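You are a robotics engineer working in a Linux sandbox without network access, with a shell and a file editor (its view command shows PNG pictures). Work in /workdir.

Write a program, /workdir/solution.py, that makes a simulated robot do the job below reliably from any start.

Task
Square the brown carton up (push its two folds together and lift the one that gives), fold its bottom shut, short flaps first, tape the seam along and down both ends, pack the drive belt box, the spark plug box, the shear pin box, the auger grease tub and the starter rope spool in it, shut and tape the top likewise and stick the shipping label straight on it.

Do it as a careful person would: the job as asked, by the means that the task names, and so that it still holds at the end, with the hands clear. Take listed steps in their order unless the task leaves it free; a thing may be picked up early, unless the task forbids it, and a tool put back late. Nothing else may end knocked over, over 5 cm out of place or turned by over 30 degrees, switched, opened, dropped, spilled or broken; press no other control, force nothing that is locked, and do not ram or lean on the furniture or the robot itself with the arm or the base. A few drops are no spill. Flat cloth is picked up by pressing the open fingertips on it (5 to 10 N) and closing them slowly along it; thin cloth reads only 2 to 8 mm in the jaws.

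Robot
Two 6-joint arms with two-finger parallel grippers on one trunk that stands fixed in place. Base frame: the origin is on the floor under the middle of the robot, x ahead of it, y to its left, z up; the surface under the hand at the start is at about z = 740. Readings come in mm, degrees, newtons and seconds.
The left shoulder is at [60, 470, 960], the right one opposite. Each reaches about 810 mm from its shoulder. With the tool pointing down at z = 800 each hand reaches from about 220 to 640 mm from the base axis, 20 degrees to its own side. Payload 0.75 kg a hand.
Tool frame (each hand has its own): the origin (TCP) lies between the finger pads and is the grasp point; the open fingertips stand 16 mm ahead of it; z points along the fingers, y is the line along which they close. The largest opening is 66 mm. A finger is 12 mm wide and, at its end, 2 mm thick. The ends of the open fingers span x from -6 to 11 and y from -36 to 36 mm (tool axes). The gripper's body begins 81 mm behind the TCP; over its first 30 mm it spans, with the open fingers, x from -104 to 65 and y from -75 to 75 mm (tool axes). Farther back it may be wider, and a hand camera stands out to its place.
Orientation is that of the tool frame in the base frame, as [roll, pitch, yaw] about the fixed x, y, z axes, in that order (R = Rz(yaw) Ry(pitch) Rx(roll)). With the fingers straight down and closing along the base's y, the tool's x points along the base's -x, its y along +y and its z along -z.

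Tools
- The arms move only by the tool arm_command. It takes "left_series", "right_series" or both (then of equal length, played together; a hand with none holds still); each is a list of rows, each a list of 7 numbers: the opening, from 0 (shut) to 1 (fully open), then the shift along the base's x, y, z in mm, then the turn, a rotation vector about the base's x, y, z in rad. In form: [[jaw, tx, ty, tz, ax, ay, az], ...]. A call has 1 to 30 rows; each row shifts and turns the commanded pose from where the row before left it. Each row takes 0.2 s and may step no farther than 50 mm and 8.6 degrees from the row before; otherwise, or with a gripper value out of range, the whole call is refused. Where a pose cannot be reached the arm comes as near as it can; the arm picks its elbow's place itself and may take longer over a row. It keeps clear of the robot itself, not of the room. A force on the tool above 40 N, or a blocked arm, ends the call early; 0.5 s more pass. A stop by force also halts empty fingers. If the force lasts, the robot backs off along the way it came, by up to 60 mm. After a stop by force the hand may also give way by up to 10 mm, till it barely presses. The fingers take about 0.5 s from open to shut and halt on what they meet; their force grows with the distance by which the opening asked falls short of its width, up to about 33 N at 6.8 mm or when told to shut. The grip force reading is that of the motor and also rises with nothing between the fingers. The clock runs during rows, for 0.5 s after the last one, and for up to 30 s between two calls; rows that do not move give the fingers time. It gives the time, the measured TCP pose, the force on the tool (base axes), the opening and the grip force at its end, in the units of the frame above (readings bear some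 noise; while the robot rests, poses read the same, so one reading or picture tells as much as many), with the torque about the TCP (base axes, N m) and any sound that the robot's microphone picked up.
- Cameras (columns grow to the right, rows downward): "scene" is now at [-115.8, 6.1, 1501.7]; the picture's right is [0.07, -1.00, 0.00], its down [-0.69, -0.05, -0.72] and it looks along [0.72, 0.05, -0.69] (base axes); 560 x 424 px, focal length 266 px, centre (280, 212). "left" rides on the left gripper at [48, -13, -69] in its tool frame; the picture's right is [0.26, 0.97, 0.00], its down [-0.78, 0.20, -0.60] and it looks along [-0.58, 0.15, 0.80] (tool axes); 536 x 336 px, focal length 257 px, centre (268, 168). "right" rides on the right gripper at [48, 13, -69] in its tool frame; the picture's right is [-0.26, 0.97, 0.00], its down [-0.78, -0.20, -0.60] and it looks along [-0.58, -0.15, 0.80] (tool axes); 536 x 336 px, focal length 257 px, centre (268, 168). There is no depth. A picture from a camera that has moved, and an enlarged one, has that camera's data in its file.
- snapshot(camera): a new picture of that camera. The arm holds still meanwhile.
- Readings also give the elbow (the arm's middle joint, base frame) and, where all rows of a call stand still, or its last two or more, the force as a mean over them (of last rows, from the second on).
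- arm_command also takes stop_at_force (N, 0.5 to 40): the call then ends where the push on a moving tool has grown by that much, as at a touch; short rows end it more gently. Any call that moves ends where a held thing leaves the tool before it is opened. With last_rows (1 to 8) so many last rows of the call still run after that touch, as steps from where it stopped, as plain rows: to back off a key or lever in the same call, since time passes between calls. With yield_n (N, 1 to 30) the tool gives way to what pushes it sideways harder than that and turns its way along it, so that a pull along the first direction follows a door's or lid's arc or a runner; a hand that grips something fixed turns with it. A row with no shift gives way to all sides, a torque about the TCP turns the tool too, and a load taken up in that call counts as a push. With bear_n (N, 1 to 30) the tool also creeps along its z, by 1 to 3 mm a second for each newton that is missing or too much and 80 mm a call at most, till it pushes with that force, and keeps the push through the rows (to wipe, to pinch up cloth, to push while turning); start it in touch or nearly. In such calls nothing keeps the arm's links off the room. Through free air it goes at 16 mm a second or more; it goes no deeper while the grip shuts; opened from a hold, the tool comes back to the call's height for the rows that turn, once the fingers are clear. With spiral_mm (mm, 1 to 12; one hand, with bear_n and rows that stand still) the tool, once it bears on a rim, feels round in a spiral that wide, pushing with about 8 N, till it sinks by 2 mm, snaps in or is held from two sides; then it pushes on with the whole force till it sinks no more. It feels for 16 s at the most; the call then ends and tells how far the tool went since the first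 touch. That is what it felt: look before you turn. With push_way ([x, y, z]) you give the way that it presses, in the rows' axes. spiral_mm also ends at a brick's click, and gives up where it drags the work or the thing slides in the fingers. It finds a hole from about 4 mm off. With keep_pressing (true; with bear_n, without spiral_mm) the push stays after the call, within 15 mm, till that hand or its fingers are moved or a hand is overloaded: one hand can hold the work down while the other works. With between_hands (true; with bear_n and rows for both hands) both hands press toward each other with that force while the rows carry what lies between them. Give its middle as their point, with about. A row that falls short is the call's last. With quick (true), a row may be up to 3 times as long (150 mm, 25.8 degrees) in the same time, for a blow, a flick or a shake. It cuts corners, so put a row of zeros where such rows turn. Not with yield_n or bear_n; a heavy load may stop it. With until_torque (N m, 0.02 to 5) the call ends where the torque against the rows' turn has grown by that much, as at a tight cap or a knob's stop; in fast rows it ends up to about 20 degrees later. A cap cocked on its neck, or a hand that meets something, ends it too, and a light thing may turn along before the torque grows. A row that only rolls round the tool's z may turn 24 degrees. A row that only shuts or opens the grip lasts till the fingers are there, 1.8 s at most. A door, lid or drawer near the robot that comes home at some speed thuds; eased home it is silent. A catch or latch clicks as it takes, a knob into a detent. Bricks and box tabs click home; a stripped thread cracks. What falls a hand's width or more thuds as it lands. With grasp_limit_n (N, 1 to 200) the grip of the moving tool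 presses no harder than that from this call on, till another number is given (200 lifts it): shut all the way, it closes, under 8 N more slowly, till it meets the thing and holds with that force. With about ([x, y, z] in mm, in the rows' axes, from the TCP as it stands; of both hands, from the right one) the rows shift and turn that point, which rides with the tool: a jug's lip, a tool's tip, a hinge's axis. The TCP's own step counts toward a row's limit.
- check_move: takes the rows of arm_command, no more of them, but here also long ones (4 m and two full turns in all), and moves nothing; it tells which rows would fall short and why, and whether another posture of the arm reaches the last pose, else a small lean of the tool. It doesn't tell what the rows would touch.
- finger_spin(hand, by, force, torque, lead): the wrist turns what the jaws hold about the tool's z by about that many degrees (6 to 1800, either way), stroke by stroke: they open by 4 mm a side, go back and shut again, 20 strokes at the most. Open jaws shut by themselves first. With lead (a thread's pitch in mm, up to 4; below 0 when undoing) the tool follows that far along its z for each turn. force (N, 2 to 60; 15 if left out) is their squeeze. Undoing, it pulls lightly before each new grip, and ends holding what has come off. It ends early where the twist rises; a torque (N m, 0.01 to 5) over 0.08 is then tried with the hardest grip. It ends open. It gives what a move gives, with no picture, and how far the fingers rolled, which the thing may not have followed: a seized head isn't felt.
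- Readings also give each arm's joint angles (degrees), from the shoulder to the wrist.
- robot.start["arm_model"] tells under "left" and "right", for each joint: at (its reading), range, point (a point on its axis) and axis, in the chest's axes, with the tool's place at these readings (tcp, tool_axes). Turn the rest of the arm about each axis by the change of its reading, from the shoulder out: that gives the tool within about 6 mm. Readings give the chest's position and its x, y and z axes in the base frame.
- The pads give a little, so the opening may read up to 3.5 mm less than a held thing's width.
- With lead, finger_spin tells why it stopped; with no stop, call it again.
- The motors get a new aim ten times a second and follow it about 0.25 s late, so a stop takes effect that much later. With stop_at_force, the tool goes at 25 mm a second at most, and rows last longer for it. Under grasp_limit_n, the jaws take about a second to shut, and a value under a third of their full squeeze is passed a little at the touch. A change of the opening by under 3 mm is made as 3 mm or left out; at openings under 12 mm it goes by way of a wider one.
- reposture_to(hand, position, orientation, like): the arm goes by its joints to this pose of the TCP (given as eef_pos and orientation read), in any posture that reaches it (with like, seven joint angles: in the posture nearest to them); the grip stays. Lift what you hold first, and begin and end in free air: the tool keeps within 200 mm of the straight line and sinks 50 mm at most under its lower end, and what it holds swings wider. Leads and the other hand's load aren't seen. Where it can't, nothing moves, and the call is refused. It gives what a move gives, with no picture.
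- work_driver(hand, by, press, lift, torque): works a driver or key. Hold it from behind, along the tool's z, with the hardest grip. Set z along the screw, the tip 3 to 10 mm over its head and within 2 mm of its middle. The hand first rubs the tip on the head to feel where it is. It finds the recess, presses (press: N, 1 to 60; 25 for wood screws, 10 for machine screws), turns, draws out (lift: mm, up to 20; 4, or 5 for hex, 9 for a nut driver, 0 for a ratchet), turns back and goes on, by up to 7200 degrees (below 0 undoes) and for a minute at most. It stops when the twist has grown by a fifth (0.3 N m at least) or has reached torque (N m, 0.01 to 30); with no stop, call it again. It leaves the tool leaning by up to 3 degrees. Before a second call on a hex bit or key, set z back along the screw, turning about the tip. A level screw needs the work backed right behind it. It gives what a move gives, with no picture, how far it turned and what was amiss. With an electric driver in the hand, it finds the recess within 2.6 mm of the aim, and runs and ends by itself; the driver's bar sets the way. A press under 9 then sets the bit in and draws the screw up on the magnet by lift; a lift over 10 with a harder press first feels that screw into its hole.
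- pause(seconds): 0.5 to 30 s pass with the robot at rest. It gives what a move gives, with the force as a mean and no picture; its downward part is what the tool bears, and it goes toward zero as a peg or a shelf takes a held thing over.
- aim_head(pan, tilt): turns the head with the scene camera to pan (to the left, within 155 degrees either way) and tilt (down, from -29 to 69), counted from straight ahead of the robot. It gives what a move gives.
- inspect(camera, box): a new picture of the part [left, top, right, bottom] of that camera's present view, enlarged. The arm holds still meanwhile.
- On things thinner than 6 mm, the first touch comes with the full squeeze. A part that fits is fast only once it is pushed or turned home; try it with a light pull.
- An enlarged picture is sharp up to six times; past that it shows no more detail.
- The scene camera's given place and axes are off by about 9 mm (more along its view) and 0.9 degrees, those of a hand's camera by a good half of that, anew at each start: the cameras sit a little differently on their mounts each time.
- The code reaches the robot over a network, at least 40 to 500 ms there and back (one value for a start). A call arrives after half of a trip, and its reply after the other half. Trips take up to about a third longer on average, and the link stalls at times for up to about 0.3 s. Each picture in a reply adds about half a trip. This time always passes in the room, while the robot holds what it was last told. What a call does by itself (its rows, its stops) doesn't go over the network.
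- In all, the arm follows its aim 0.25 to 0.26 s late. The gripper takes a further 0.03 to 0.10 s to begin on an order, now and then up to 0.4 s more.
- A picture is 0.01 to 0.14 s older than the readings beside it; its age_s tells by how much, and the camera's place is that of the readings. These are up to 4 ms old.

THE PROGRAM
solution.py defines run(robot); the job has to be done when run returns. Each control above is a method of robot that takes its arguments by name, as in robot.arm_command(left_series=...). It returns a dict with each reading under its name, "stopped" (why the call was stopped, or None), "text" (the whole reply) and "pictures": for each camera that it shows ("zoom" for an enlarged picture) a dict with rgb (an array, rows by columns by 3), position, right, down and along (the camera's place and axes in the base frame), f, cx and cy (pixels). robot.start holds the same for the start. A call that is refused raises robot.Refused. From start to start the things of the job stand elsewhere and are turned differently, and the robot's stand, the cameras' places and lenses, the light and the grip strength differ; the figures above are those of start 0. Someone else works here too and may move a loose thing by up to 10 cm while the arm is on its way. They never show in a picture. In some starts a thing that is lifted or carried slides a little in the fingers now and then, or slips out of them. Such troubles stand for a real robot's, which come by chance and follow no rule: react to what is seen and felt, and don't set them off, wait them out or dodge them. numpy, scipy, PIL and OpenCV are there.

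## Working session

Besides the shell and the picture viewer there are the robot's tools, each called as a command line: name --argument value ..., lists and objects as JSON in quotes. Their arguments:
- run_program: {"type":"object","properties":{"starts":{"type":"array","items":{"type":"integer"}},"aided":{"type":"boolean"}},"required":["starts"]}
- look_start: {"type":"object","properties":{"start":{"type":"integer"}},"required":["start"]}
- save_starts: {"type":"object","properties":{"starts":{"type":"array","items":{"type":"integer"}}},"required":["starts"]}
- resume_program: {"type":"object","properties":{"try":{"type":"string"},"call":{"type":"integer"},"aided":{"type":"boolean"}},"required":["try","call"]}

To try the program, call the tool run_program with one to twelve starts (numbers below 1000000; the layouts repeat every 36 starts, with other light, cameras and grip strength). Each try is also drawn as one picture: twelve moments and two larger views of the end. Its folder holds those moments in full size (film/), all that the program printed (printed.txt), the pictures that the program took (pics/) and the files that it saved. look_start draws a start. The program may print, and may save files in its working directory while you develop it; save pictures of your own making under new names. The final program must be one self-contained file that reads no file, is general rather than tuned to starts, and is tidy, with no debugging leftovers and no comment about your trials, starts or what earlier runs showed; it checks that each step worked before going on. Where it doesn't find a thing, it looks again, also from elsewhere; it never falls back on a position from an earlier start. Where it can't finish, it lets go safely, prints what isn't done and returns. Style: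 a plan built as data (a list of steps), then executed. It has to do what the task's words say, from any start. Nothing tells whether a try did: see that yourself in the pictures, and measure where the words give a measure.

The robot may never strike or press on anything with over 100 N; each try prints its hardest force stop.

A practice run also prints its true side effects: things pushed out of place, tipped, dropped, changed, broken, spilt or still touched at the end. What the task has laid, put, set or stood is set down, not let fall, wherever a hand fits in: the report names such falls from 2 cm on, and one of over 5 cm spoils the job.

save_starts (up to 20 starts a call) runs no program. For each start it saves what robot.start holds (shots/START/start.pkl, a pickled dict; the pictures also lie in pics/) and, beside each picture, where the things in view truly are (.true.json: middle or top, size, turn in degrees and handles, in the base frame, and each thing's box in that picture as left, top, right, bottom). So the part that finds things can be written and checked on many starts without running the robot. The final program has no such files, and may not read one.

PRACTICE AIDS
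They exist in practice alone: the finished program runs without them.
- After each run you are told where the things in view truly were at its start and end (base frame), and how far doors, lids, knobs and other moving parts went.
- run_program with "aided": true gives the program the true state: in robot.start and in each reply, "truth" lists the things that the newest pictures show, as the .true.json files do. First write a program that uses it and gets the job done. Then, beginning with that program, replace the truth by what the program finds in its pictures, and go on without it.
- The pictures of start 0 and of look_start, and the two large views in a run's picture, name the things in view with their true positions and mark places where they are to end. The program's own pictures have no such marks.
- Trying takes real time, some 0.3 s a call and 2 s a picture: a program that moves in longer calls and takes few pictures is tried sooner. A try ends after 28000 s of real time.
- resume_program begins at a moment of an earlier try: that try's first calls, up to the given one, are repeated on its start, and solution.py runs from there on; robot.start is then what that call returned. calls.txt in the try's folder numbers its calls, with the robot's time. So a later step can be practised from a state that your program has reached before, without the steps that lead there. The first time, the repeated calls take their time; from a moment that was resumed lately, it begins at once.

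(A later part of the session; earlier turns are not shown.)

```bash
cd /workdir && sed -n 346,700p s2/g_job.py; cat s2/h_plan.py
```

```text
            swing = wrap(goal.yaw - start.yaw)
            stations = [Pose([*(start.p + share * (goal.p - start.p))[:2], TABLE + z], turn(Z, part * swing) @ turn(u, tilt) @ start.R)
                        for tilt, part, z, share in ((20, 0, 125, 0), (45, 0.1, 170, 0), (70, 0.45, 185, 0.4), (90, 1, 170, 1))]
            carried = [station @ start.inv() @ grip for station in (*stations, goal)]
            options += both_rolls(0.2 * abs(slant - 35), [bent.backed(45).shifted(40 * Z), bent.backed(45), bent, *carried, carried[-1].backed(50)])
        path = self.approach_to(self.carton, [{'right': options}], 56, touched=[])['right']
        rig.move({'right': path[1]})
        rig.settle({'right': path[1]})
        rig.move({'right': path[2]}, step=15)
        rig.grip({'right': 0})
        if not 0.8 < rig.width('right') < 8:
            rig.grip({'right': 56})
            raise Stuck('the jaws have missed the flap')
        rig.move({'right': path[3:-2]}, step=20)
        rig.move({'right': path[-2]}, step=10, push={'right': -3 * Z})
        rig.grip({'right': 40})
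        rig.move({'right': path[-1]})
        self.stand_back_and_look(carton.at(level(*FOLDING_PLACE[:2], ON_FLAPS, FOLDING_PLACE[2])))

    def slide_to(self, place, _within):
        goal = level(*place[:2], self.carton.rim.p[2], place[2])
        if np.abs(self.carton.flaps[list(SHORT_SIDES)]).max() < 20:
            self.lead_by_flap(goal)
        else:
            self.push_by_corners(goal)

    def lead_by_flap(self, goal):
        """One hand pinches a standing short flap and leads the carton over the bench."""
        rig, carton = self.rig, self.carton
        variants = []
        for hand, side, share in itertools.product(HANDS, SHORT_SIDES, (1, 0.5)):
            flaps = [carton.at(carton.rim.toward(goal, t)).flap(side, carton.flaps[side]) for t in np.linspace(0, share, 7)]
            options = []
            for lean in (0, -20, 20):
                path = [flap @ tip_pose(45 * Z, axes(leaning(X, lean), Y)) for flap in flaps]
                options += both_rolls(30 * (1 - share) + 0.2 * abs(lean), [path[0].shifted(60 * Z), *path, path[-1].shifted(60 * Z)])
            variants.append({hand: options})
        (hand, path), = self.approach_to(carton, variants, 50).items()
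        rig.move({hand: path[1]}, step=15)
        rig.grip({hand: 0})
        rig.move({hand: path[2:-1]}, step=15)
        rig.settle({hand: path[-2]})
        rig.grip({hand: 30})
        rig.move({hand: path[-1]})
        self.stand_back_and_look(carton.at(path[-2] @ path[1].inv() @ carton.rim))

    def push_by_corners(self, goal):
        """Both hands take two opposite corners between their fingers; with the gun in the right, the left pushes one alone."""
        carton, alone = self.carton, self.holds_gun()
        depth = 65 if carton.rim.p[2] > UPRIGHT + 30 else 45
        shift, spin = goal.p - carton.rim.p, np.radians(wrap(goal.yaw - carton.rim.yaw))
        variants = []
        for share, corner in itertools.product((1, 0.6), grid((-1, 1), (-1, 1))):
            steps = [carton.at(carton.rim.toward(goal, t)) for t in np.linspace(0, share, 5)]
            lever = steps[2].rim.R @ vec(*(HALF * corner), 0)
            wobble = alone * abs(np.cross(lever, shift)[2] - 105 ** 2 * spin) / (length(shift) + 1)
            if lever @ (shift if alone else -Y) > 0 or wobble > 70:
                continue
            variants.append({hand: [option for lean in (45, 33, 22, 58) for option in both_rolls(
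                25 * (1 - share) + 0.1 * abs(lean - 45) + 0.3 * wobble,
                [on_corner(carton, own, depth - 50, 55, lean), on_corner(carton, own, depth, 25, lean),
                 *(on_corner(step, own, depth, 0, lean) for step in steps),
                 on_corner(steps[-1], own, depth, 25, lean), on_corner(steps[-1], own, depth - 50, 55, lean)])]
                for hand, own in zip(HANDS, [corner] if alone else [corner, -corner])})
        paths = self.approach_to(carton, variants, OPENING, touched=[])
        self.move_through(paths, 1, step=20)
        self.rig.settle({hand: path[1] for hand, path in paths.items()})
        self.move_through(paths, slice(2, -2), step=10)
        self.move_through(paths, slice(-2, None), step=20)
        self.stand_back_and_look(carton.at(paths['left'][-3] @ paths['left'][2].inv() @ carton.rim))

    def is_upright(self):
        return self.carton.stands and self.carton.rim.p[2] < UPRIGHT + 15

    def turn_over(self):
        """Both hands clamp two opposite corners and roll the carton about the diagonal between them."""
        rig, carton, depth = self.rig, self.carton, 82
        start = carton.rim @ level(0, 0, -depth, -azimuth(HALF))
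        end = level(*TURNING_PLACE[:2], UPRIGHT - WALL + depth + 1, TURNING_PLACE[2])
        top = Pose([*end.p[:2], TABLE + 200], end.R)
        keys = [(start.shifted(70 * Z), 0, 40, 60), (start, 0, 40, 25), (start, 0, 40, 0), (start.shifted(40 * Z), 0, 40, 0), (top, 0, 30, 0)]
        keys += [(top, roll, 0, 0) for roll in range(0, 181, 30)]
        keys += [(end.shifted(40 * Z), 180, -28, 0), (end, 180, -28, 0), (end.shifted(15 * Z), 180, -28, 40), (end.shifted(120 * Z), 180, -28, 70)]
        signs = {'left': 1, 'right': -1}

        def clamp(hand, way, frame, roll, tilt, gap):
            out, tilt = signs[hand] * X, min(tilt, 22) if hand == 'left' else tilt
            grip = tip_pose(signs[hand] * vec(length(HALF) - 31 + gap, 11.7, 0), axes(leaning(-out, 90 - tilt), np.cross(out, Z)))
            return frame @ Pose(0 * Z, turn(X, way * roll)) @ grip

        variants = [{hand: [(0, [clamp(hand, way, *key) for key in keys])] for hand in HANDS} for way in (1, -1)]
        paths = self.approach_to(self.carton, variants, OPENING, touched=[])
        self.move_through(paths, 1, step=20)
        rig.settle({hand: path[1] for hand, path in paths.items()})
        self.move_through(paths, 2, step=8)

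        def carry(i, deeper, **how):
            inward = {hand: -signs[hand] * keys[i][0].R[:, 0] for hand in HANDS}
            rig.move({h: paths[h][i].shifted(deeper * inward[h]) for h in HANDS}, push={h: 12 * inward[h] for h in HANDS}, **how)
            return np.mean([(rig.pose(h).p - paths[h][i].p) @ inward[h] for h in HANDS])

        deeper = 0
        for _ in range(3):
            before, deeper = deeper, carry(2, deeper, rest=3)
            if deeper - before < 1.5:
                break
        if deeper > 16:
            raise Stuck('the hands find no hold on the corners')
        for i in range(3, len(keys) - 2):
            carry(i, deeper, step=14)
        self.move_through(paths, -2, step=8)
        self.move_through(paths, -1)
        turned = carton.at(end @ Pose(0 * Z, turn(X, 180)) @ start.inv() @ carton.rim).from_other_end()
        self.done -= {'start', 'finish'}
        self.stand_back_and_look(turned.at(level(*turned.rim.p[:2], UPRIGHT, turned.rim.yaw)).facing_left())

    # -------------------------------------------- the flaps

    def reach_for_flaps(self, sides, keys, face, edgewise):
        """Brings each hand to one of two opposite flaps, and gives their paths through the keys that lie ahead of them."""
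        carton = self.carton
        carton.shear = 90
        first = face * min(face * carton.flaps[list(sides)])
        keys = [(first - face * 18, 108, keys[0][2]), (first - face * 18, 60, keys[0][2]),
                *itertools.dropwhile(lambda key: face * key[0] < face * first, keys)]
        variant = {hand: [option for sway in (0, -5, 5, -10, 10, -20, 20) for option in both_rolls(
            0.2 * abs(sway), [on_flap(carton, side, key, face, sway, edgewise) for key in keys])[:2 - edgewise]]
            for hand, side in zip(HANDS, sides)}
        return self.approach_to(carton, [variant], 0, carton.panels(without=sides)), [face * key[0] for key in keys]

    def bend_flaps(self, sides, keys, face, edgewise, hold, rest):
        """Leads two flaps through some keys and holds them at the farthest for some seconds, so that their creases set."""
        paths, angles = self.reach_for_flaps(sides, keys, face, edgewise)
        farthest = np.argmax(angles) + 1
        self.carton.flaps[list(sides)] = rest
        self.move_through(paths, slice(1, farthest), step=12)
        self.rig.wait(hold)
        self.move_through(paths, slice(farthest, None), step=15)
        self.stand_back_and_look(self.carton)

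    def long_flaps_are_spread(self):
        return self.carton.flaps[list(LONG_SIDES)].max() < -9

    def spread_long_flaps(self):
        """Makes room between them for the gripper."""
        keys = [(-10, 55, 25), (-25, 52, 25), (-45, 50, 25), (-20, 60, 25), (-10, 110, 25)]
        self.bend_flaps((3, 1), keys, -1, True, 3, -17)

    def short_flaps_are_in(self):
        return self.carton.flaps[list(SHORT_SIDES)].min() > 33

    def fold_short_flaps_in(self):
        """Between the long flaps, still standing, they wedge the walls square."""
        keys = [(0, 60, 15), (30, 58, 15), (60, 58, 15), (90, 52, 15), (100, 47, 15), (60, 55, 22), (15, 105, 22)]
        self.bend_flaps(SHORT_SIDES, keys, 1, False, 1, 50)

    def short_flaps_stay_down(self):
        return self.carton.flaps[list(SHORT_SIDES)].min() > 76

    def crease_short_flaps(self):
        """Bends them well past level, so that they stay down and the long flaps can pass over their edges."""
        keys = [(0, 60, 15), (35, 58, 15), (70, 55, 15), (100, 55, 15), (120, 55, 8), (135, 55, 3), (149, 55, 0),
                (130, 50, 5), (90, 45, 15), (20, 100, 15)]
        self.bend_flaps(SHORT_SIDES, keys, 1, True, 9, 87)

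    def long_flaps_are_folded(self):
        return self.carton.flaps[list(LONG_SIDES)].min() > 38

    def fold_long_flaps(self):
        keys = [(0, 55, 45), (15, 55, 45), (30, 55, 45), (45, 52, 45), (60, 50, 45), (75, 48, 42), (94, 48, 42), (40, 60, 45), (10, 110, 45)]
        self.bend_flaps((3, 1), keys, 1, False, 5, 53)

    # -------------------------------------------- the tape

    def holds_gun(self):
        return self.gun.grip is not None

    def has_left_gun(self):
        return self.gun.grip is None

    @staticmethod
    def drooping(grip, angles):
        """The tool's way while the gun's head rests on the bench and its handle swings in the jaws."""
        return [grip.shifted(190 * (grip.R[:, 0] * (1 - cos(angle)) + Z * sin(angle))) for angle in angles]

    def take_gun(self):
        rig, arm = self.rig, self.rig.arms['right']
        self.find(self.gun)
        options = []
        for skew in (0, -4, 4, -8, 8, -12, 12, -16, 16):
            grip = (self.gun.pose @ ON_HANDLE).turned(Z, skew)
            options.append((0.5 * abs(skew), [grip.shifted(80 * Z), grip, *self.drooping(grip, (10, 20, 30, 40, 50))]))
        path = self.approach_to(self.gun, [{'right': options}], 50, enough=6)['right']
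        rig.move({'right': path[1]}, step=15)
        rig.settle({'right': path[1]}, 1.5)
        rig.grip({'right': 0})
        if not 14 < rig.width('right') < 28:
            rig.grip({'right': 50})
            raise Stuck('the jaws have missed the handle')
        self.gun.pose, self.gun.taken_at, self.gun.grip = None, path[1], GUN_GRIP
        arm.load, arm.held = 4.5, placed(GUN_GRIP.inv(), GUN_BALLS)
        rig.move({'right': [*path[2:], path[-1].shifted(90 * Z)]}, step=20)
        self.park('right')
        self.find_gun_in_hand()

    def put_gun_back(self):
        rig, arm, grip = self.rig, self.rig.arms['right'], self.gun.taken_at
        arc = self.drooping(grip, (55, 40, 30, 20, 10, 0))
        rig.travel({'right': inverse('right', arc[0].shifted(80 * Z), 1)}, self.obstacles())
        rig.move({'right': arc[:4]}, step=15)
        arm.load = 2.0
        rig.move({'right': arc[4:]}, step=10)
        rig.grip({'right': 50})
        self.gun.pose, self.gun.grip = grip @ ON_HANDLE.inv(), None
        arm.unload()
        rig.move({'right': grip.shifted(110 * Z)})
        self.park('right')
        self.find(self.gun)

    def rolling(self, x, z, lean):
        """The tool's pose for the roller's middle at (x, z) over the seam; the handle leans back by so much."""
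        gun = Pose([x, -2, z], np.column_stack([-Z, -X, Y]) @ turn(Z, -lean))
        return self.carton.rim @ gun @ self.gun.grip

    def is_taped(self, part):
        return part in self.done

    def tape(self, part):
        """The left hand holds the carton down while the right rolls on the tape's start or its finish."""
        if not self.holds_gun():
            self.take_gun()
        rig, carton, stroke = self.rig, self.carton, STROKES[part]
        rim, along = carton.rim, carton.rim.R[:, 0]
        if part == 'start':
            holds = [(0.2 * abs(lean - 30), [rim @ tip_pose(vec(45, 0, z), axes(leaning(-X, lean), Y)) for z in (85, 3)])
                     for lean in (30, 20, 40)]
        else:
            holds = [(0.1 * abs(lean - 50), [(rim @ tip_pose(vec(-30, -55, z), axes(leaning(heading(way), lean), heading(way + 90)))).backed(back)
                                             for z, back in ((45, 50), (20, 0), (4, 0))])
                     for lean in (50, 38, 62) for way in (145, 125, 105, 90)]
        rolls = [(0.5 * abs(more), [self.rolling(x, z, lean + more) for x, z, lean, *_ in stroke]) for more in (0, -4, 4, -8, 8)]
        openings = {'left': OPENING if part == 'start' else 0, 'right': 0}
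        choice = rig.choose([{'left': [option for hold in holds for option in both_rolls(*hold)], 'right': rolls}],
                            self.obstacles(carton), carton.panels(without=range(4)), openings, 10)
        hold = self.approach({'left': choice['left']}, openings, carton)['left']
        rig.move({'left': hold[1:]}, step=10)
        rig.press({'left': -20 * Z})
        carton.flaps[:] = 90
        strokes = [pose @ self.gun.grip.inv() for pose in self.approach({'right': choice['right']})['right']]
        self.find_gun_in_hand()
        rips_on_wall = 0
        for gun, (*_, ahead, down) in zip(strokes, stroke):
            rig.sounds = ''
            if ahead or down:
                rig.move({'right': gun @ self.gun.grip}, step=5, push={'right': ahead * along - down * Z}, rest=1)
                rips_on_wall += rig.sounds.count('rip') * (down == 0)
            else:
                rig.move({'right': gun @ self.gun.grip}, step=12)
        self.park('right')
        rig.move({'left': hold[-2::-1]}, step=15)
        self.stand_back_and_look(carton)
        if not self.tape_lies(part) or part == 'start' and rips_on_wall < 2:
            raise Stuck('the tape has not taken all along')
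        self.done.add(part)

    # -------------------------------------------- the label

    def laying(self, grip):
        """Ways to set the hanging end of a label on the top, let the rest down after it and draw the fingers out."""
        def hinged(angle, back=0, up=0):
            return grip.shifted(vec(99 * (1 - cos(angle)) - back, 0, 99 * sin(angle) + up))

        stroke = [hinged(36, up=40), *map(hinged, (36, 25, 14, 4)), hinged(4, up=5), hinged(4, 30, 5), hinged(4, 60, 50)]
        return [(0, [self.carton.rim @ place @ pose for pose in stroke]) for place in LABEL_PLACES]

    def peeling(self):
        """Ways to peel the label off, with the grips in which it can also be laid where the carton stands."""
        options, blocks, panels = [], self.obstacles(self.carton), self.carton.blocks()
        for tilt, skew, roll in itertools.product((20, 27, 14, 34), (0, -12, 12, -24, 24), (0, 180)):
            path = [level(-42, 0, 0, skew) @ tip_pose(vec(x, 0, z), axes(leaning(X, 90 - tilt), Z)).rolled(roll)
                    for x, z in ((-43, 50), (-38, 3), (0, 0), (-3, 15), (-18, 110))]
            lays = self.rig.ways('right', self.laying(path[2]), blocks, panels, 0, 12)
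            if lays and lays[0].margin > 5:
                options.append((0.3 * abs(tilt - 20) + 0.3 * abs(skew) - lays[0].margin, [self.feeder.pose @ pose for pose in path]))
        return options

    def can_be_labelled(self, *place):
        ways = self.rig.ways('right', self.peeling(), self.obstacles(self.feeder), self.feeder.blocks(), 24, 12)
        return bool(ways) and ways[0].score < -12 or self.is_at(*place)

    def holds_label(self):
        return self.feeder.grip is not None

    def take_label(self):
        """Pinches the end that stands out from the feeder, and peels the label off."""
        rig = self.rig
        self.find(self.feeder)
        path = self.approach_to(self.feeder, [{'right': self.peeling()}], 24)['right']
        rig.move({'right': path[1]}, step=15)
        rig.settle({'right': path[1]})
        rig.move({'right': path[2]}, step=8)
        rig.grip({'right': 0})
        rig.move({'right': path[3]}, step=5)
        rig.move({'right': path[4]}, step=10)
        if self.label_waits('right'):
            raise Stuck('the jaws have missed the label')
        self.feeder.grip = self.feeder.pose.inv() @ path[2]
        rig.arms['right'].held = placed(self.feeder.grip.inv(), grid([40], (-35, 0, 35), (-55, 0), [8]))

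    def label_is_on(self):
        return self.label is not None

    def lay_label(self):
        rig = self.rig
        path = self.approach_to(self.carton, [{'right': self.laying(self.feeder.grip)}], 0)['right']
        rig.move({'right': path[1:5]}, step=6)
        rig.arms['right'].unload()
        rig.move({'right': path[5]}, jaws={'right': 12}, rest=4)
        rig.move({'right': path[6]}, step=5)
        rig.move({'right': path[7]}, step=10)
        self.stand_back_and_look(self.carton)
        self.label = self.find_label()

    def label_is_pressed(self):
        return 'label pressed' in self.done and abs(wrap(self.label.yaw, 180)) < 10

    def press_label(self):
        """Dabs the label down all over, from its middle outward."""
        label, dabs = self.carton.rim @ self.label, (0, 22, 44, -22, -44)
        variants = [{hand: [option for lean in (0, -15, 15, -30, 30) for option in both_rolls(0.2 * abs(lean), [
            label @ tip_pose(vec(x, 0, z), axes(leaning(X, lean), Y)) for x, z in ((0, 50), *((x, 0) for x in dabs), (dabs[-1], 50))])]}
            for hand in HANDS]
        (hand, path), = self.approach_to(self.carton, variants, 44).items()
        for pose in path[1:-1]:
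            self.rig.move({hand: pose.shifted(8 * Z)}, step=15)
            self.rig.move({hand: pose}, step=4, push={hand: -9 * Z}, rest=3)
            self.rig.move({hand: pose.shifted(8 * Z)}, step=4)
        self.rig.move({hand: path[-1]})
        self.stand_back_and_look(self.carton)
        if self.find_label() is None:
            raise Stuck('the label has come off')
        self.done.add('label pressed')


# ---------------------------------------------------------------- the plan

Step = namedtuple('Step', 'title do is_done arguments tries', defaults=((), 3))


def slide(purpose, place, within):
    return Step(f'slide the carton into reach {purpose}', Job.slide_to, Job.is_at, (place, within), 5)


def spread(end):
    return Step(f'spread the long {end} flaps', Job.spread_long_flaps, Job.long_flaps_are_spread)


def shut(end):
    return [Step(f'fold the short {end} flaps down', Job.crease_short_flaps, Job.short_flaps_stay_down),
            Step(f'fold the long {end} flaps', Job.fold_long_flaps, Job.long_flaps_are_folded)]


def tape(end):
    return [slide(f'to start taping its {end}', START_PLACE, 12),
            Step('take the tape gun', Job.take_gun, Job.holds_gun),
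            Step(f'tape the {end} from one end', Job.tape, Job.is_taped, ('start',)),
            slide(f'to finish taping its {end}', FINISH_PLACE, 24),
            Step(f'tape the {end} to the other end', Job.tape, Job.is_taped, ('finish',)),
            Step('put the tape gun back', Job.put_gun_back, Job.has_left_gun)]


PLAN = [Step('calibrate the arms and cameras', Job.calibrate, Job.is_calibrated),
        Step('look over the bench', Job.find_everything, Job.knows_the_bench),
        Step('make room for the carton', Job.put_a_good_aside, Job.goods_are_at_hand, tries=14),
        Step('draw the flat carton into reach', Job.drag_flat_carton, Job.lies_to_hand, tries=6),
        Step('square the carton up', Job.square_up, Job.is_squared),
        Step('stand it bottom up', Job.stand_up, Job.stands),
        slide('to fold its bottom', FOLDING_PLACE, 16),
        Step('fold the short bottom flaps in', Job.fold_short_flaps_in, Job.short_flaps_are_in),
        spread('bottom'),
        *shut('bottom'),
        *tape('bottom'),
        Step('turn the carton over', Job.turn_over, Job.is_upright),
        slide('to pack it', PACKING_PLACE, 14),
        spread('top'),
        *(Step(f'pack the {name}', Job.pack, Job.is_packed, (i,), 4) for i, (name, *_) in enumerate(GOODS)),
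        *shut('top'),
        *tape('top'),
        Step('slide the carton into reach to label it', Job.slide_to, Job.can_be_labelled, (LABELLING_PLACE, 15), 5),
        Step('take the label', Job.take_label, Job.holds_label),
        Step('lay the label on the carton', Job.lay_label, Job.label_is_on),
        Step('press the label on', Job.press_label, Job.label_is_pressed)]


def attempt(title, action, *arguments):
    """Tells whether an action went through without trouble."""
    try:
        action(*arguments)
    except Stuck as trouble:
        print(f'Trouble as I {title}: {trouble}.')
        return False
    return True


def carry_out(job, step):
    """Tries a step until its check holds; tells whether it does."""
    for _ in range(step.tries):
        if step.is_done(job, *step.arguments):
            return True
        if not attempt(step.title, step.do, job, *step.arguments):
            attempt('draw back', job.recover)
    return step.is_done(job, *step.arguments)


def run(robot):
    job = Job(robot)
    for i, step in enumerate(PLAN):
        if not carry_out(job, step):
            attempt('let go', job.let_go)
            print('Not done:', '; '.join(step.title for step in PLAN[i:]))
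            return
    print('The carton is packed, taped and labelled.')
```

```bash
cd /workdir && cat s2/z_dev.py; cat rs.py lg.sh gt.py sh.py pv.py; ls runs | tail -12; ls
```

```text
# ================================================================ development harness
import pickle, time, base64, zlib, traceback
np.set_printoptions(precision=1, suppress=True, linewidth=220)
def log(*a):
    with open('log.txt', 'a') as f: _print(*a, file=f)
def I(v): return ' '.join('%d' % round(x) for x in v)
def freeze(o):
    if isinstance(o, Sighting): o = tuple(o)
    if isinstance(o, (list, tuple)): return type(o)(freeze(v) for v in o)
    if isinstance(o, dict): return {k: freeze(v) for k, v in o.items()}
    if isinstance(o, View): return {'__class': 'View', **freeze({k: o.__dict__[k] for k in ('f', 'middle', 'place', 'given', 'wood')})}
    if hasattr(o, '__dict__') and type(o).__name__ in globals(): return {'__class': type(o).__name__, **freeze(o.__dict__)}
    return o
def thaw(o):
    if isinstance(o, (list, tuple)): return type(o)(thaw(v) for v in o)
    if isinstance(o, dict):
        d = {k: thaw(v) for k, v in o.items() if k != '__class'}
        if '__class' not in o: return d
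        x = object.__new__(globals()[o['__class']]); x.__dict__.update(d); return x
    return o
SIDE_NAMES = ('left', 'front', 'right', 'back')
def true_carton(V, old=None):
    """V: name -> truth entry"""
    V = {k[13:]: t for k, t in V.items() if k.startswith('brown carton')}
    t = V['left wall']['now'] if 'left wall' in V else V['right wall']['now'] if 'right wall' in V else 180 - V['back wall']['now'] if 'back wall' in V else None
    if t is None: return None
    C = Carton(Pose(0 * Z), t, [np.nan] * 4, [np.nan] * 4); a, b = [], []
    for s, n in enumerate(SIDE_NAMES):
        k = '' if n == 'front' else n + ' wall'
        if k in V: a.append(C.wall(s) @ (-WALL / 2 * Z)); b.append(V[k]['centre'])
        for far, e in ((False, 'bottom'), (True, 'top')):
            f = V.get(f'{n} {e} flap')
            if f:
                (C.far_flaps if far else C.flaps)[s] = f['now']; F = C.flap(s, f['now'], far)
                a += [F.p, F @ (38 * Z), F @ (50 * X), F @ (-50 * X)]; b += [f['pivot'], f['centre'], vec(*f['pivot']) + 50 * unit(f['axis']), vec(*f['pivot']) - 50 * unit(f['axis'])]
    if len(a) < 4: return None
    a, b = np.array(a), np.array(b, float)
    R = Rotation.align_vectors(b - b.mean(0), a - a.mean(0))[0].as_matrix(); C.rim = Pose(b.mean(0) - R @ a.mean(0), R)
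    if R[2, 2] < -0.8: C = C.from_other_end()
    if C.stands: C = C.facing_left()
    return C
def true_gun(g, s0=None):
    c, h = vec(*g['centre']), vec(*g['handles'][0])
    if s0 is None:
        R = turn(Z, g['yaw']); return Pose(c + R @ vec(141.5, -50.5, 0), R)
    d = unit(c - h); w = unit(np.cross(d, s0)); t = np.cross(w, d)
    R = np.column_stack([d, t, w]) @ turn(Z, -np.degrees(np.arctan2(17.4, 93)))
    return Pose(c + R @ vec(141.5, -50.5, 0), R)
def show_carton(C):
    if C is None: return 'none'
    return f"{I(C.rim.p if C.stands else C.middle)} m{C.rim.yaw:.0f} t{C.shear:.0f} up{C.rim.R[2,2]:.2f} fl {C.flaps.round()} far {C.far_flaps.round()}"
class DevRig(Rig):
    def __init__(s, robot):
        Rig0.__init__(s, robot); s.n = OPT.get('call0', 0); s.T = {}; s.hist = []; s.shown = None; s.now = {}; s.tag = ''
    def call(s, name, **kw):
        r = Rig0.call(s, name, **kw); s.n += 1
        s.now = {t['name']: t for t in r.get('truth', [])}; s.T.update(s.now)
        s.hist.append((s.n, name, s.tag, {k: v for k, v in r.items() if k not in ('pictures', 'arm_model', 'text')}))
        if r.get('stopped') or 'out of reach' in r['text']: log('   !!', r['text'].split('\n')[0][:250], r.get('stopped'))
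        return r
    def drive(s, tracks, push):
        heard = len(s.sounds)
        try: Rig0.drive(s, tracks, push)
        finally:
            o = f"  #{s.n}"
            for h, t in tracks.items():
                m = s.tip(h); o += f" |{h[0]} {I(m)} e {I(m - forward(h, t[-1]) @ (TIP * Z))} F {I(s.reply[h + '_contact_force'])} w{s.width(h):.0f}"
            if 'MOCK' not in globals() and s.now:
                try: w = show_carton(true_carton(s.now))
                except Exception: w = '?'
                if w != s.shown: o += ' || ' + w
                s.shown = w
            log(o, s.sounds[heard:] * ('MOCK' not in globals()))
Rig0, Rig = Rig, DevRig
class DevCameras(Cameras):
    taken = []
    def zoom(s, *a):
        v = Cameras0.zoom(s, *a); s.keep('scene', v); return v
    def whole(s):
        v = Cameras0.whole(s); s.keep('whole', v); return v
    def from_hand(s, h):
        v = Cameras0.from_hand(s, h); s.keep(h, v); return v
    def keep(s, cam, v):
        if 'MOCK' not in globals():
            s.taken.append(dict(cam=cam, n=s.rig.n, f=v.f, middle=v.middle, wood=v.wood, place=(v.place.p, v.place.R), given=(v.given.p, v.given.R), png=cv2.imencode('.png', v.rgb, [cv2.IMWRITE_PNG_COMPRESSION, 1])[1], truth=s.rig.now))
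Cameras0, Cameras = Cameras, DevCameras
def beliefs(job): return freeze({k: v for k, v in job.__dict__.items() if k not in ('rig', 'cameras')})
DEPTH = [0]
def record(name, report=None):
    method = getattr(Job, name)
    def wrapper(s, *a):
        t0 = time.process_time(); DEPTH[0] += 1; result = 'STUCK'
        args = [('good', s.goods.index(x)) if isinstance(x, Good) else len(x) if isinstance(x, list) else ('thing', type(x).__name__) if isinstance(x, (Carton, Thing)) else x for x in a]
        rec = dict(kind=name, args=args, tag=s.rig.tag, before=beliefs(s), arms=freeze(s.rig.arms), reply={k: v for k, v in s.rig.reply.items() if k not in ('pictures', 'arm_model', 'text', 'truth')})
        try:
            result = method(s, *a); return result
        finally:
            DEPTH[0] -= 1
            try:
                if report: log(f'   {name} #{s.rig.n} {time.process_time() - t0:.1f}s', 'STUCK' * (isinstance(result, str)), report(s, result, rec, *a))
            except Exception: log('   report failed', name, traceback.format_exc()[-200:])
            if not DEPTH[0] and 'MOCK' not in globals():
                rec.update(views=list(s.cameras.taken), after=beliefs(s), T=dict(s.rig.T), result=freeze(result), scene_error=s.cameras.scene_error, wood=s.cameras.wood); s.cameras.taken.clear()
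                with open('looks.pkl', 'ab') as f: pickle.dump(rec, f)
    wrapper.__name__ = name
    setattr(Job, name, wrapper); PLAN[:] = [p._replace(do=wrapper) if p.do is method else p for p in PLAN]
def true_pose(s, thing):
    t = s.rig.T.get({'tape gun': 'red tape gun', 'label': 'shipping label'}.get(thing.name, thing.name))
    return t and (true_gun(t) if thing is s.gun else level(*t['centre'], t['yaw'] + 90 * (thing is s.feeder)))
def show_thing(s, thing):
    P, T = thing.pose, true_pose(s, thing)
    return f"{thing.name} {P and I([*P.p, P.yaw])}" + (f" err {I([*(P.p - T.p), wrap(P.yaw - T.yaw, 180) * (len(thing.yaws) > 1)])}" if P and T else '')
SHARES = []
def noting(cls, name):
    method = getattr(cls, name)
    def wrapper(s, *a):
        r = method(s, *a); SHARES.append(r.share if isinstance(r, Sighting) else r); return r
    setattr(cls, name, wrapper)
noting(Eyes, 'sight'); noting(Eyes, 'fit_carton')
def shares():
    o = 'q ' + ' '.join('%.2f' % q for q in SHARES); SHARES.clear(); return o
def report_carton(s, result, rec):
    T = true_carton(s.rig.now); E = thaw(rec['before']['carton'])
    return f"{shares()} {show_carton(s.carton).split(' far')[0]} | expected {show_carton(E).split(' far')[0]}" + (f" | true {show_carton(T).split(' far')[0]}" if T else '')
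def report_grip(s, result, rec):
    g = s.gun.grip; o = f"{g.p} droop {np.degrees(np.arcsin(g.R[0, 2])):.0f}"
    if 'red tape gun' in s.rig.now:
        P = s.rig.pose('right'); T = true_gun(s.rig.now['red tape gun'], -P.R[:, 1]); o += f" roller err {I((P @ g.inv()).p - T.p)}"
    return o
def install():
    record('calibrate', lambda s, *a: f"{[a.offset for a in s.rig.arms.values()]} {s.cameras.scene_error} wood {[np.round(100 * w) for w in s.cameras.wood.values()]}")
    record('find_everything', lambda s, *a: f"leaflet {s.leaflet.pose and I([*s.leaflet.pose.p, s.leaflet.pose.yaw])} true {s.rig.T.get('leaflet', {}).get('centre')}")
    record('find_things')
    record('find', lambda s, result, rec, thing, *a: f"{shares()} {show_thing(s, thing)} {'PACKED' * bool(getattr(thing, 'packed', 0))}")
    record('find_carton', report_carton)
    record('check_place', lambda s, result, rec, thing, hand: f"{type(thing).__name__} {'' if thing is s.carton else show_thing(s, thing)} {'' if isinstance(result, str) or result.gap(Pose(0 * Z))[1] < 1e-3 else 'SHIFTED'}")
    record('find_gun_in_hand', report_grip)
    record('shows_in_carton', lambda s, result, rec, thing: f'{result} {show_thing(s, thing)}')
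    record('tape_lies', lambda s, result, *a: result)
    record('label_waits', lambda s, result, *a: result)
    record('find_label', lambda s, result, *a: f"{result and I([*result.p, result.yaw])} true {s.rig.now.get('shipping label')}")
def run(robot):
    if not DEPTH[1:]: install(); DEPTH.append(1)
    job = Job(robot); first = 0; states = {}; t0 = time.time()
    if 'STATES' in globals():
        S = pickle.loads(zlib.decompress(base64.b64decode(STATES))); t = min(S, key=lambda t: abs(t - robot.start['clock']))
        first, job.rig.n, b, arms, (job.cameras.scene_error, job.cameras.wood), job.rig.T, scene = S[t]; job.__dict__.update(thaw(b)); job.rig.arms = thaw(arms); log('resumed', t, robot.start['clock'])
        first = [p.title for p in PLAN].index(first[0], max(0, first[1] - 4)); states = {k: v for k, v in S.items() if k < t}
        job.cameras.scene = thaw(scene); job.cameras.scene.rgb = np.zeros((424, 560, 3), np.uint8)
    try:
        for i, step in list(enumerate(PLAN))[first:]:
            if step.title == OPT.get('until'):
                if 'experiment' in globals(): experiment(job)
                break
            job.rig.tag = step.title; log(f"== {i} {step.title} #{job.rig.n} t{job.rig.reply['clock']:.0f} real {time.time() - t0:.0f}")
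            states[job.rig.reply['clock']] = ((step.title, i), job.rig.n, beliefs(job), freeze(job.rig.arms), (job.cameras.scene_error, job.cameras.wood), dict(job.rig.T), freeze(job.cameras.scene))
            if not carry_out(job, step): print('NOT DONE', step.title); attempt('let go', job.let_go); break
        else: print('ALL DONE')
    except Exception:
        e = traceback.format_exc(); log(e); print('CRASH in', job.rig.tag, e[-300:])
    finally:
        pickle.dump(states, open('states.pkl', 'wb')); pickle.dump(job.rig.hist, open('hist.pkl', 'wb')); log(f"end #{job.rig.n} t{job.rig.reply['clock']:.0f} real {time.time() - t0:.0f}")
_print = print
def print(*a): _print(*a); log('PRINT', *a)
# rs.py run-prefix : resume points (call numbers) of a run
import pickle,sys,glob
d=glob.glob('runs/'+sys.argv[1]+'*')[0]
S=pickle.load(open(d+'/states.pkl','rb'))
C=[l.split() for l in open(d+'/calls.txt') if l[0].isdigit()]
for t,v in S.items():
    c=[int(x[0]) for x in C if abs(float(x[1])-t)<0.06]
    print(d,round(t,1),v[0],'#',v[1],'call',c[-1:] )
#!/bin/bash
# lg.sh run from to
cut -c1-215 runs/$1*/log.txt | sed -n "/$2/,/${3:-ZZZ}/p" | sed 's/ far .*\]//; s/ far .*//; s/up1.00 //; s/nan/-/g; s/\. / /g; s/  */ /g; s/expected.*//'
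# gt.py run from to : true roller in the carton's frame and true grip, call by call
from pv import *
d=glob.glob('runs/'+sys.argv[1]+'*')[0]; H=pickle.load(open(d+'/hist.pkl','rb')); S=pickle.load(open(d+'/states.pkl','rb')); arms=thaw(list(S.values())[-1][3])
rig=object.__new__(Rig); rig.arms=arms; rig.reply={}; C=None
for n,name,tag,r in H:
    rig.reply.update(r); T={t['name']:t for t in r.get('truth',[])}
    C=true_carton(T) or C
    if int(sys.argv[2])<=n<=int(sys.argv[3]) and 'red tape gun' in T:
        P=rig.pose('right'); G=true_gun(T['red tape gun'],-P.R[:,1]); g=G.inv()@P; K=C.rim.inv()@G
        print(n,name[:7],'roller',I(K.p),'lean %.0f'%np.degrees(np.arctan2(K.R[0,0],-K.R[2,0])),'grip',I(g.p),'droop %.1f'%np.degrees(np.arcsin(g.R[0,2])),'F',I(C.rim.R.T@rig.reply['right_contact_force']),r.get('heard') or '')
# sh.py run kind[,kind] [tag part] : contact sheet of recorded looks
from pv import *
L=[r for r in load(*sys.argv[1].split(',')) if r['kind'] in sys.argv[2].split(',') and (len(sys.argv)<4 or sys.argv[3] in r['tag']) and r['views']]
ims=[];tit=[]
for r in L:
    r2=dict(r,before=r['after']); e=fake_eyes(r2); w=e.V[-1]
    im=paint(w,e,r['kind'] in('find_carton','check_place')) if not os.environ.get('RAW') else w.rgb.copy()
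    if r['kind']=='tape_lies':
        im=w.rgb.copy()
        for spots in TAPE_SPOTS[r['args'][0]]: dots(im,w.pixels(e.carton.rim@spots),(0,0,255))
    if r['kind']=='find_gun_in_hand':
        for pts,_ in e.gun.parts: cv2.polylines(im,[np.int32(w.outline(e.rig.pose('right')@e.gun.grip.inv()@pts))],True,(0,255,0),1)
    ims.append(im); tit.append(f"{r['run']} #{r['views'][-1]['n']} {r['tag'][:18]} {r['result'] if isinstance(r['result'],(bool,np.bool_,str)) else ''}")
n=len(ims); cols=int(os.environ.get('C',3 if n<=9 else 4 if n<=16 else 5)); sheet(ims[:30],'/tmp/a.png',cols,min(1,3/cols),tit); print(n)
# helpers to replay recorded looks
import sys,subprocess,os
os.environ['OMP_NUM_THREADS']='1'
subprocess.run('O=/tmp/dev.py ./mk.sh "dict()"',shell=True,cwd='/workdir')
sys.path.insert(0,'/tmp')
import dev
from dev import *
from lk import *
print=dev._print
def view(v):
    w=object.__new__(View); w.rgb=img(v); w.f=v['f']; w.middle=v['middle']; w.place=Pose(*v['place']); w.given=Pose(*v['given']); return w
def draw(im,w,pts,col=(255,0,0),closed=True):
    cv2.polylines(im,[np.round(w.pixels(pts)*8).astype(np.int32)],closed,col,1,cv2.LINE_AA,3)
def dots(im,px,col):
    for p in px: cv2.circle(im,tuple(np.round(p*8).astype(int)),8,col,-1,cv2.LINE_AA,3)
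def _wood(w):
    px=w.pixels(CHART[::8,::8][MID_BENCH[::8,::8]]); px=px[w.holds(px)]
    if len(px)<100: return None
    c=sample(w.rgb,px[None])[0]; t=tones(c)
    ok=(c.max(-1)<252)&(t[:,2]>0.12)&(t[:,2]<0.5)&(t[:,1]<0.3)&(t[:,1]>-0.05)
    if ok.sum()<100: return None
    ok&=t[:,0]>np.percentile(t[ok,0],85)-0.2
    return np.median(t[ok],0)
_view=view
def load(*prefixes):
    L=[r for p in prefixes for r in looks(p)]
    try: W=pickle.load(open('/tmp/woods.pkl','rb'))
    except OSError: W={}
    D={}
    for r in L:
        for v in r['views']:
            k=v['key']=(r['run'].split('_')[1],v['cam'].replace('whole','scene'))
            if k not in W and (k[1]!='scene' or r['kind']=='find_everything'):
                x=_wood(_view(v))
                if x is not None: D.setdefault(k,[]).append(x)
    W.update({k:np.median(v,0) for k,v in D.items()}); pickle.dump(W,open('/tmp/woods.pkl','wb'))
    for a,r in zip(L,L[1:]):
        if a['run']==r['run'] and 'turn' not in r['tag'] and a['after']['carton']: r['former']=a['after']['carton']['flaps'].copy()
    for r in L:
        for v in r['views']: v.setdefault('wood',W.get(v['key'],vec(5.15,0.1,0.23)))
    return L
def view(v):
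    w=_view(v); w.wood=np.float32(v["wood"]); w.known={}; return w
def mosaic(views,whole,point,radius):
    """a zoom made up from recorded views of the scene camera"""
    size=vec(560,424); half=np.clip(whole.f*radius/((point-whole.place.p)@whole.place.R[:,2]),35,200)*size/size[1]
    mid=np.clip(whole.pixels(point),half,size-half); k=280/half[0]
    w=object.__new__(View); w.f=whole.f*k; w.middle=(whole.middle-(mid-half)+.5)*k-.5; w.place=whole.place; w.given=whole.given; w.wood=whole.wood; w.known={}
    px=np.moveaxis(np.indices((560,424)),0,-1).transpose(1,0,2); pts=w.place@(w.rays(px)*1000)
    w.rgb=sample(whole.rgb,whole.pixels(pts))
    for v in views:
        p=v.pixels(pts); ok=v.holds(p); w.rgb[ok]=sample(blur(v.rgb,0.5*v.f/w.f),p)[ok]
    return w
class FakeRig:
    def __init__(s,r): s.arms=thaw(r['arms']); s.reply=r['reply']
    read_joints=Rig.read_joints; joints=Rig.joints; pose=Rig.pose; width=Rig.width
    def travel(s,*a): raise Stuck('fake')
def fake_eyes(r,fresh=False):
    e=object.__new__(Job); V=[view(v) for v in r['views']]; e.V=V
    e.rig=FakeRig(r); e.cameras=type('C',(),{})(); e.goods=[Good(*g) for g in GOODS]; e.gun,e.feeder,e.leaflet=Gun(),Feeder(),Leaflet(); e.carton=None
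    scene=[w for w,v in zip(V,r['views']) if v['cam']=='scene']; whole=[w for w,v in zip(V,r['views']) if v['cam']=='whole']; hand=[w for w,v in zip(V,r['views']) if v['cam'] in HANDS]
    e.cameras.from_hand=lambda h:hand[0]
    if whole:
        e.cameras.whole=lambda:whole[0]; e.cameras.zoom=lambda p,rad:mosaic(scene[:8],whole[0],p,rad); e.cameras.overview=lambda:[e.cameras.zoom(vec(430,y,TABLE),230) for y in (400,0,-400)]
    else: e.cameras.zoom=lambda p,rad:scene[0]; e.cameras.overview=lambda:scene; e.cameras.whole=lambda:scene[0]
    if not fresh:
        B=thaw(r['before']); e.carton=B['carton']; e.carton.__dict__.setdefault('former',r.get('former',e.carton.flaps.copy()))
        for a,b in zip((*e.goods,e.gun,e.feeder,e.leaflet),(*B['goods'],B['gun'],B['feeder'],B['leaflet'])):
            if b: a.__dict__.update({k:v for k,v in b.__dict__.items() if k in('pose','grip','packed','taken_at')})
    return e
def paint(w,e,carton=True):
    im=w.rgb.copy()
    if e.carton and carton:
        for b in e.carton.panels(): draw(im,w,b.pose@(vec(1,0,1)*b.half*np.array([[1,0,1],[1,0,-1],[-1,0,-1],[-1,0,1]])),(0,255,255))
    for t in (*e.goods,e.gun,e.feeder,e.leaflet):
        if t.pose:
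            for pts,_ in t.parts: cv2.polylines(im,[np.int32(w.outline(t.pose@pts))],True,(255,0,255),1)
    return im
079_start3
080_start22
081_start12
082_start12
082_start22
082_start30
082_start5
083_start12
084_start36
084_start45
084_start53
084_start60
b.sh
cal0.py
cal1.py
cal2.py
cal3.py
cal4.py
dbg.py
dbgp.py
ed.py
fr.py
fr2.py
fr3.py
gt.py
jh.py
lay.py
lg.sh
lk.py
mk.sh
mock.py
mock2.py
mont.py
old
ortho.py
pics
pv.py
rep.py
rs.py
runs
s2
s2_bak_084
s2_bak_1400
sc1.py
scan2.py
scan3.py
scan4.py
scan5.py
scan6.py
scan7.py
scan_label.py
scan_tape.py
scanp.py
sh.py
shots
show.sh
showm.sh
solution.py
src
st.py
st2.py
stand.py
start0
sv.py
t1.py
t2.py
t3.py
t4.py
t5.py
t_cal.py
t_goods.py
truth
v
x_crease.py
x_look.py
x_probe.py
x_sq.py
x_time.py
```

```bash
cd /workdir && ./lg.sh 084_start36 "take the tape gun" | head -80; python3 rs.py 084_start36
```

```text
== 12 take the tape gun #178 t357 real 552
 find #179 0.3s q 0.94 tape gun 576 -443 769 11 err 4 -2 0 1 
 #180 |r 377 -449 834 e 0 -1 1 F 2 0 2 w50 || 345 97 917 m134 t87 fl [- 50 89 51.] 
 check_place #181 0.1s Gun tape gun 576 -443 769 11 err 4 -2 0 1 
 #182 |r 376 -448 753 e -1 0 0 F 2 -1 2 w50 
 #183 |r 376 -448 752 e 0 0 -1 F 3 -1 6 w22 
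 #184 |r 446 -430 989 e 3 0 0 F 0 0 -8 w22 
 #185 |r 354 -444 1025 e -2 0 1 F 5 1 -2 w22 
 find_gun_in_hand #186 0.2s [-201.8 33.5 -8.7] droop 44 roller err 6 -1 1
== 13 tape the bottom from one end #186 t377 real 590
 #187 |l 316 131 988 e -3 3 -14 F -2 3 0 w66 || 345 97 917 m134 t87 fl [- 50 89 51.] 
 #188 |l 321 124 1008 e 2 -4 7 F 0 0 -2 w66 
 #189 |l 319 127 1003 e 0 0 1 F 2 -3 1 w66 
 check_place #190 0.2s Carton 
 #191 |l 319 124 927 e 0 -4 8 F -1 1 12 w64 || 344 96 917 m134 t87 fl [90 87 90 88.] 
 #192 |l 320 125 925 e 0 1 -2 F 3 -4 30 w65 || 344 96 917 m134 t87 fl [90 90 90 90.] 
 #193 |r 601 -134 1033 e 1 0 0 F -10 -2 -5 w22 
 find_gun_in_hand #194 0.1s [-203.6 33.5 -9 ] droop 47 roller err 11 2 0
 #195 |r 602 -134 1034 e 1 0 0 F -12 -3 -5 w22 || 344 96 917 m134 t87 fl [- 90 90 90.] 
 #196 |r 587 -121 961 e 0 -1 0 F 2 0 -2 w22 
 #197 |r 572 -105 960 e -4 4 0 F 15 -3 -4 w23 || 344 96 917 m134 t88 fl [- 90 90 90.] rip
 #198 |r 569 -99 1000 e -8 11 -1 F 5 -2 -8 w23 
 #199 |r 569 -99 1044 e 2 0 0 F 0 -1 -8 w23 || 344 96 917 m134 t87 fl [- 90 90 90.] 
 #200 |r 529 -60 1088 e -1 1 2 F 0 0 -7 w22 
 #201 |r 522 -52 1065 e -3 4 -10 F 2 0 5 w22 || 344 96 917 m134 t88 fl [- 90 90 90.] snap, rip
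 #202 |r 473 -4 1088 e -5 3 -7 F 0 -1 -3 w22 rip, rip, rip
 #203 |r 434 40 1101 e -3 3 -6 F -5 -8 0 w22 rip, rip
 #204 |r 454 20 1137 e 0 2 2 F -7 -7 -10 w22 
 #205 |r 510 -42 1144 e 0 -2 -1 F -10 -6 -10 w22 snap
 #206 |r 357 -441 1024 e 0 3 0 F 6 1 -3 w22 || 344 97 917 m134 t87 fl [- 90 90 90.] 
 #207 |l 318 130 995 e -1 3 -7 F 0 0 -2 w66 || 341 101 917 m134 t88 fl [- 90 90 90.] 
 #208 |l 360 444 1028 e 4 0 3 F 4 0 1 w66 || 341 101 917 m134 t88 fl [- 90 90 90.] 
 find_carton #209 1.0s q 0.61 347 99 916 m134 t88 fl [90 88 90 88.] | 
 tape_lies #210 0.0s False
PRINT Trouble as I tape the bottom from one end: the tape has not taken all along.
 find_carton #211 0.8s q 0.62 347 99 916 m134 t88 fl [90 83 90 86.] | 
 find #214 0.0s q 0.95 -1.00 -1.00 drive belt box 590 545 753 9 err 7 -2 0 0 
 find #214 0.0s q 0.85 -1.00 -1.00 spark plug box 425 542 752 12 err 7 -1 0 1 
 find #214 0.0s q 0.90 -1.00 -1.00 shear pin box 347 403 754 139 err 7 0 0 -2 
 find #214 0.1s q 0.63 -1.00 -1.00 auger grease tub 307 545 758 0 err 6 -1 0 0 
 find #214 0.1s q 0.89 -1.00 -1.00 starter rope spool 485 386 755 0 err 3 -3 0 0 
 find #214 0.4s q 0.10 0.84 1.01 label 568 -279 815 0 err 3 -4 0 0 
 #215 |l 312 135 991 e -4 3 -11 F -1 2 0 w66 || 341 101 917 m134 t88 fl [- 90 90 90.] 
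 #216 |l 317 128 1007 e 2 -4 6 F 0 0 -4 w66 
 #217 |l 315 135 1001 e 0 2 -1 F 2 -4 1 w66 
 check_place #218 0.2s Carton 
 #219 |l 315 131 925 e 0 -1 6 F -2 2 12 w66 || 342 99 917 m134 t88 fl [90 90 90 90.] 
 #220 |l 315 131 925 e 0 0 0 F 2 1 32 w66 
 #221 |r 597 -133 1033 e 1 -1 -1 F -11 -4 -5 w22 
 find_gun_in_hand #222 0.1s [-215.2 33.5 -7.9] droop 56 roller err 6 -2 2
 #223 |r 600 -139 1040 e 1 0 0 F -11 -3 -7 w22 || 342 98 917 m134 t88 fl [- 90 90 90.] 
 #224 |r 584 -125 966 e -2 0 0 F 3 -1 -2 w22 
 #225 |r 572 -110 968 e -3 5 2 F 16 -2 -4 w22 rip
 #226 |r 570 -108 1004 e -5 7 -2 F 3 -5 -8 w23 rip
 #227 |r 567 -105 1054 e 2 -1 3 F 8 3 -4 w23 
 #228 |r 526 -64 1094 e -1 0 0 F 2 1 -5 w22 
 #229 |r 520 -55 1074 e -2 4 -10 F 7 4 5 w22 rip
 #230 |r 474 -4 1095 e -1 5 -9 F -4 -5 1 w22 rip, rip, rip
 #231 |r 430 40 1108 e -2 4 -8 F -6 -9 -3 w22 || 342 99 917 m134 t88 fl [- 90 90 90.] rip, rip
PRINT Trouble as I tape the bottom from one end: the right hand cannot reach [ 447 8 1157.].
 #232 |l 299 149 1004 e 0 1 -5 F 0 0 -3 w66 || 338 103 917 m133 t88 fl [- 90 90 90.] 
 #233 |r 361 -449 1031 e 5 -5 7 F 6 1 -2 w22 |l 357 443 1027 e 1 -1 3 F 1 0 -2 w66 || 338 103 917 m133 t88 fl [- 90 90 90.] snap
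 find_carton #234 0.9s q 0.61 343 100 916 m132 t88 fl [90 83 90 85.] | 
 find #237 0.1s q 0.95 -1.00 -1.00 drive belt box 590 545 753 9 err 7 -2 0 0 
 find #237 0.0s q 0.85 -1.00 -1.00 spark plug box 425 542 752 11 err 7 -1 0 0 
 find #237 0.0s q 0.90 -1.00 -1.00 shear pin box 347 403 754 140 err 7 0 0 -2 
 find #237 0.1s q 0.63 -1.00 -1.00 auger grease tub 307 545 758 0 err 6 -1 0 0 
 find #237 0.1s q 0.90 -1.00 -1.00 starter rope spool 485 386 755 0 err 3 -3 0 0 
 find #237 0.5s q 0.10 0.84 1.01 label 568 -279 815 0 err 3 -4 0 0 
 #238 |l 312 138 994 e -1 5 -7 F 0 2 1 w66 || 337 103 917 m133 t88 fl [- 90 90 90.] 
 #239 |l 314 130 1005 e 2 -4 4 F 0 0 -3 w66 
 #240 |l 311 134 1002 e -1 0 0 F 2 -3 0 w66 
 check_place #241 0.2s Carton 
 #242 |l 312 132 925 e 0 -2 6 F -2 2 12 w66 || 338 101 917 m133 t88 fl [90 90 90 90.] 
 !! clock: 474.2 stopped in row 4 (left hand): the force on the tool passed its limit at 43 N (the readings are from after the stop); the commanded pose is now the measured one
 #243 |l 312 132 925 e 0 0 0 F 0 1 5 w66 
PRINT Trouble as I tape the bottom from one end: a move ended early: stopped in row 4 (left hand): the force on the tool passed its limit at 43 N (the readings are from after the stop); the commanded pose is now the
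 #244 |l 296 150 1008 e 0 1 -1 F 0 0 -4 w66 
 #245 |l 357 442 1025 e 1 -2 1 F 0 0 -2 w66 || 338 102 917 m133 t88 fl [90 90 - 90.] 
 find_carton #246 0.9s q 0.61 343 99 916 m132 t88 fl [90 83 90 85.] | 
runs/084_start36 0.0 ('calibrate the arms and cameras', 0) # 0 call []
runs/084_start36 66.3 ('make room for the carton', 2) # 43 call [36]
runs/084_start36 151.1 ('draw the flat carton into reach', 3) # 94 call [91]
runs/084_start36 168.5 ('square the carton up', 4) # 102 call [101]
runs/084_start36 210.5 ('stand it bottom up', 5) # 127 call [126]
runs/084_start36 235.5 ('fold the short bottom flaps in', 7) # 138 call [137]
runs/084_start36 253.6 ('spread the long bottom flaps', 8) # 146 call [145]
runs/084_start36 278.2 ('fold the short bottom flaps down', 9) # 153 call [152]
runs/084_start36 312.1 ('fold the long bottom flaps', 10) # 161 call [160]
runs/084_start36 337.4 ('slide the carton into reach to start taping its bottom', 11) # 169 call [168]
runs/084_start36 357.2 ('take the tape gun', 12) # 178 call [177]
runs/084_start36 377.2 ('tape the bottom from one end', 13) # 186 call [185]
```

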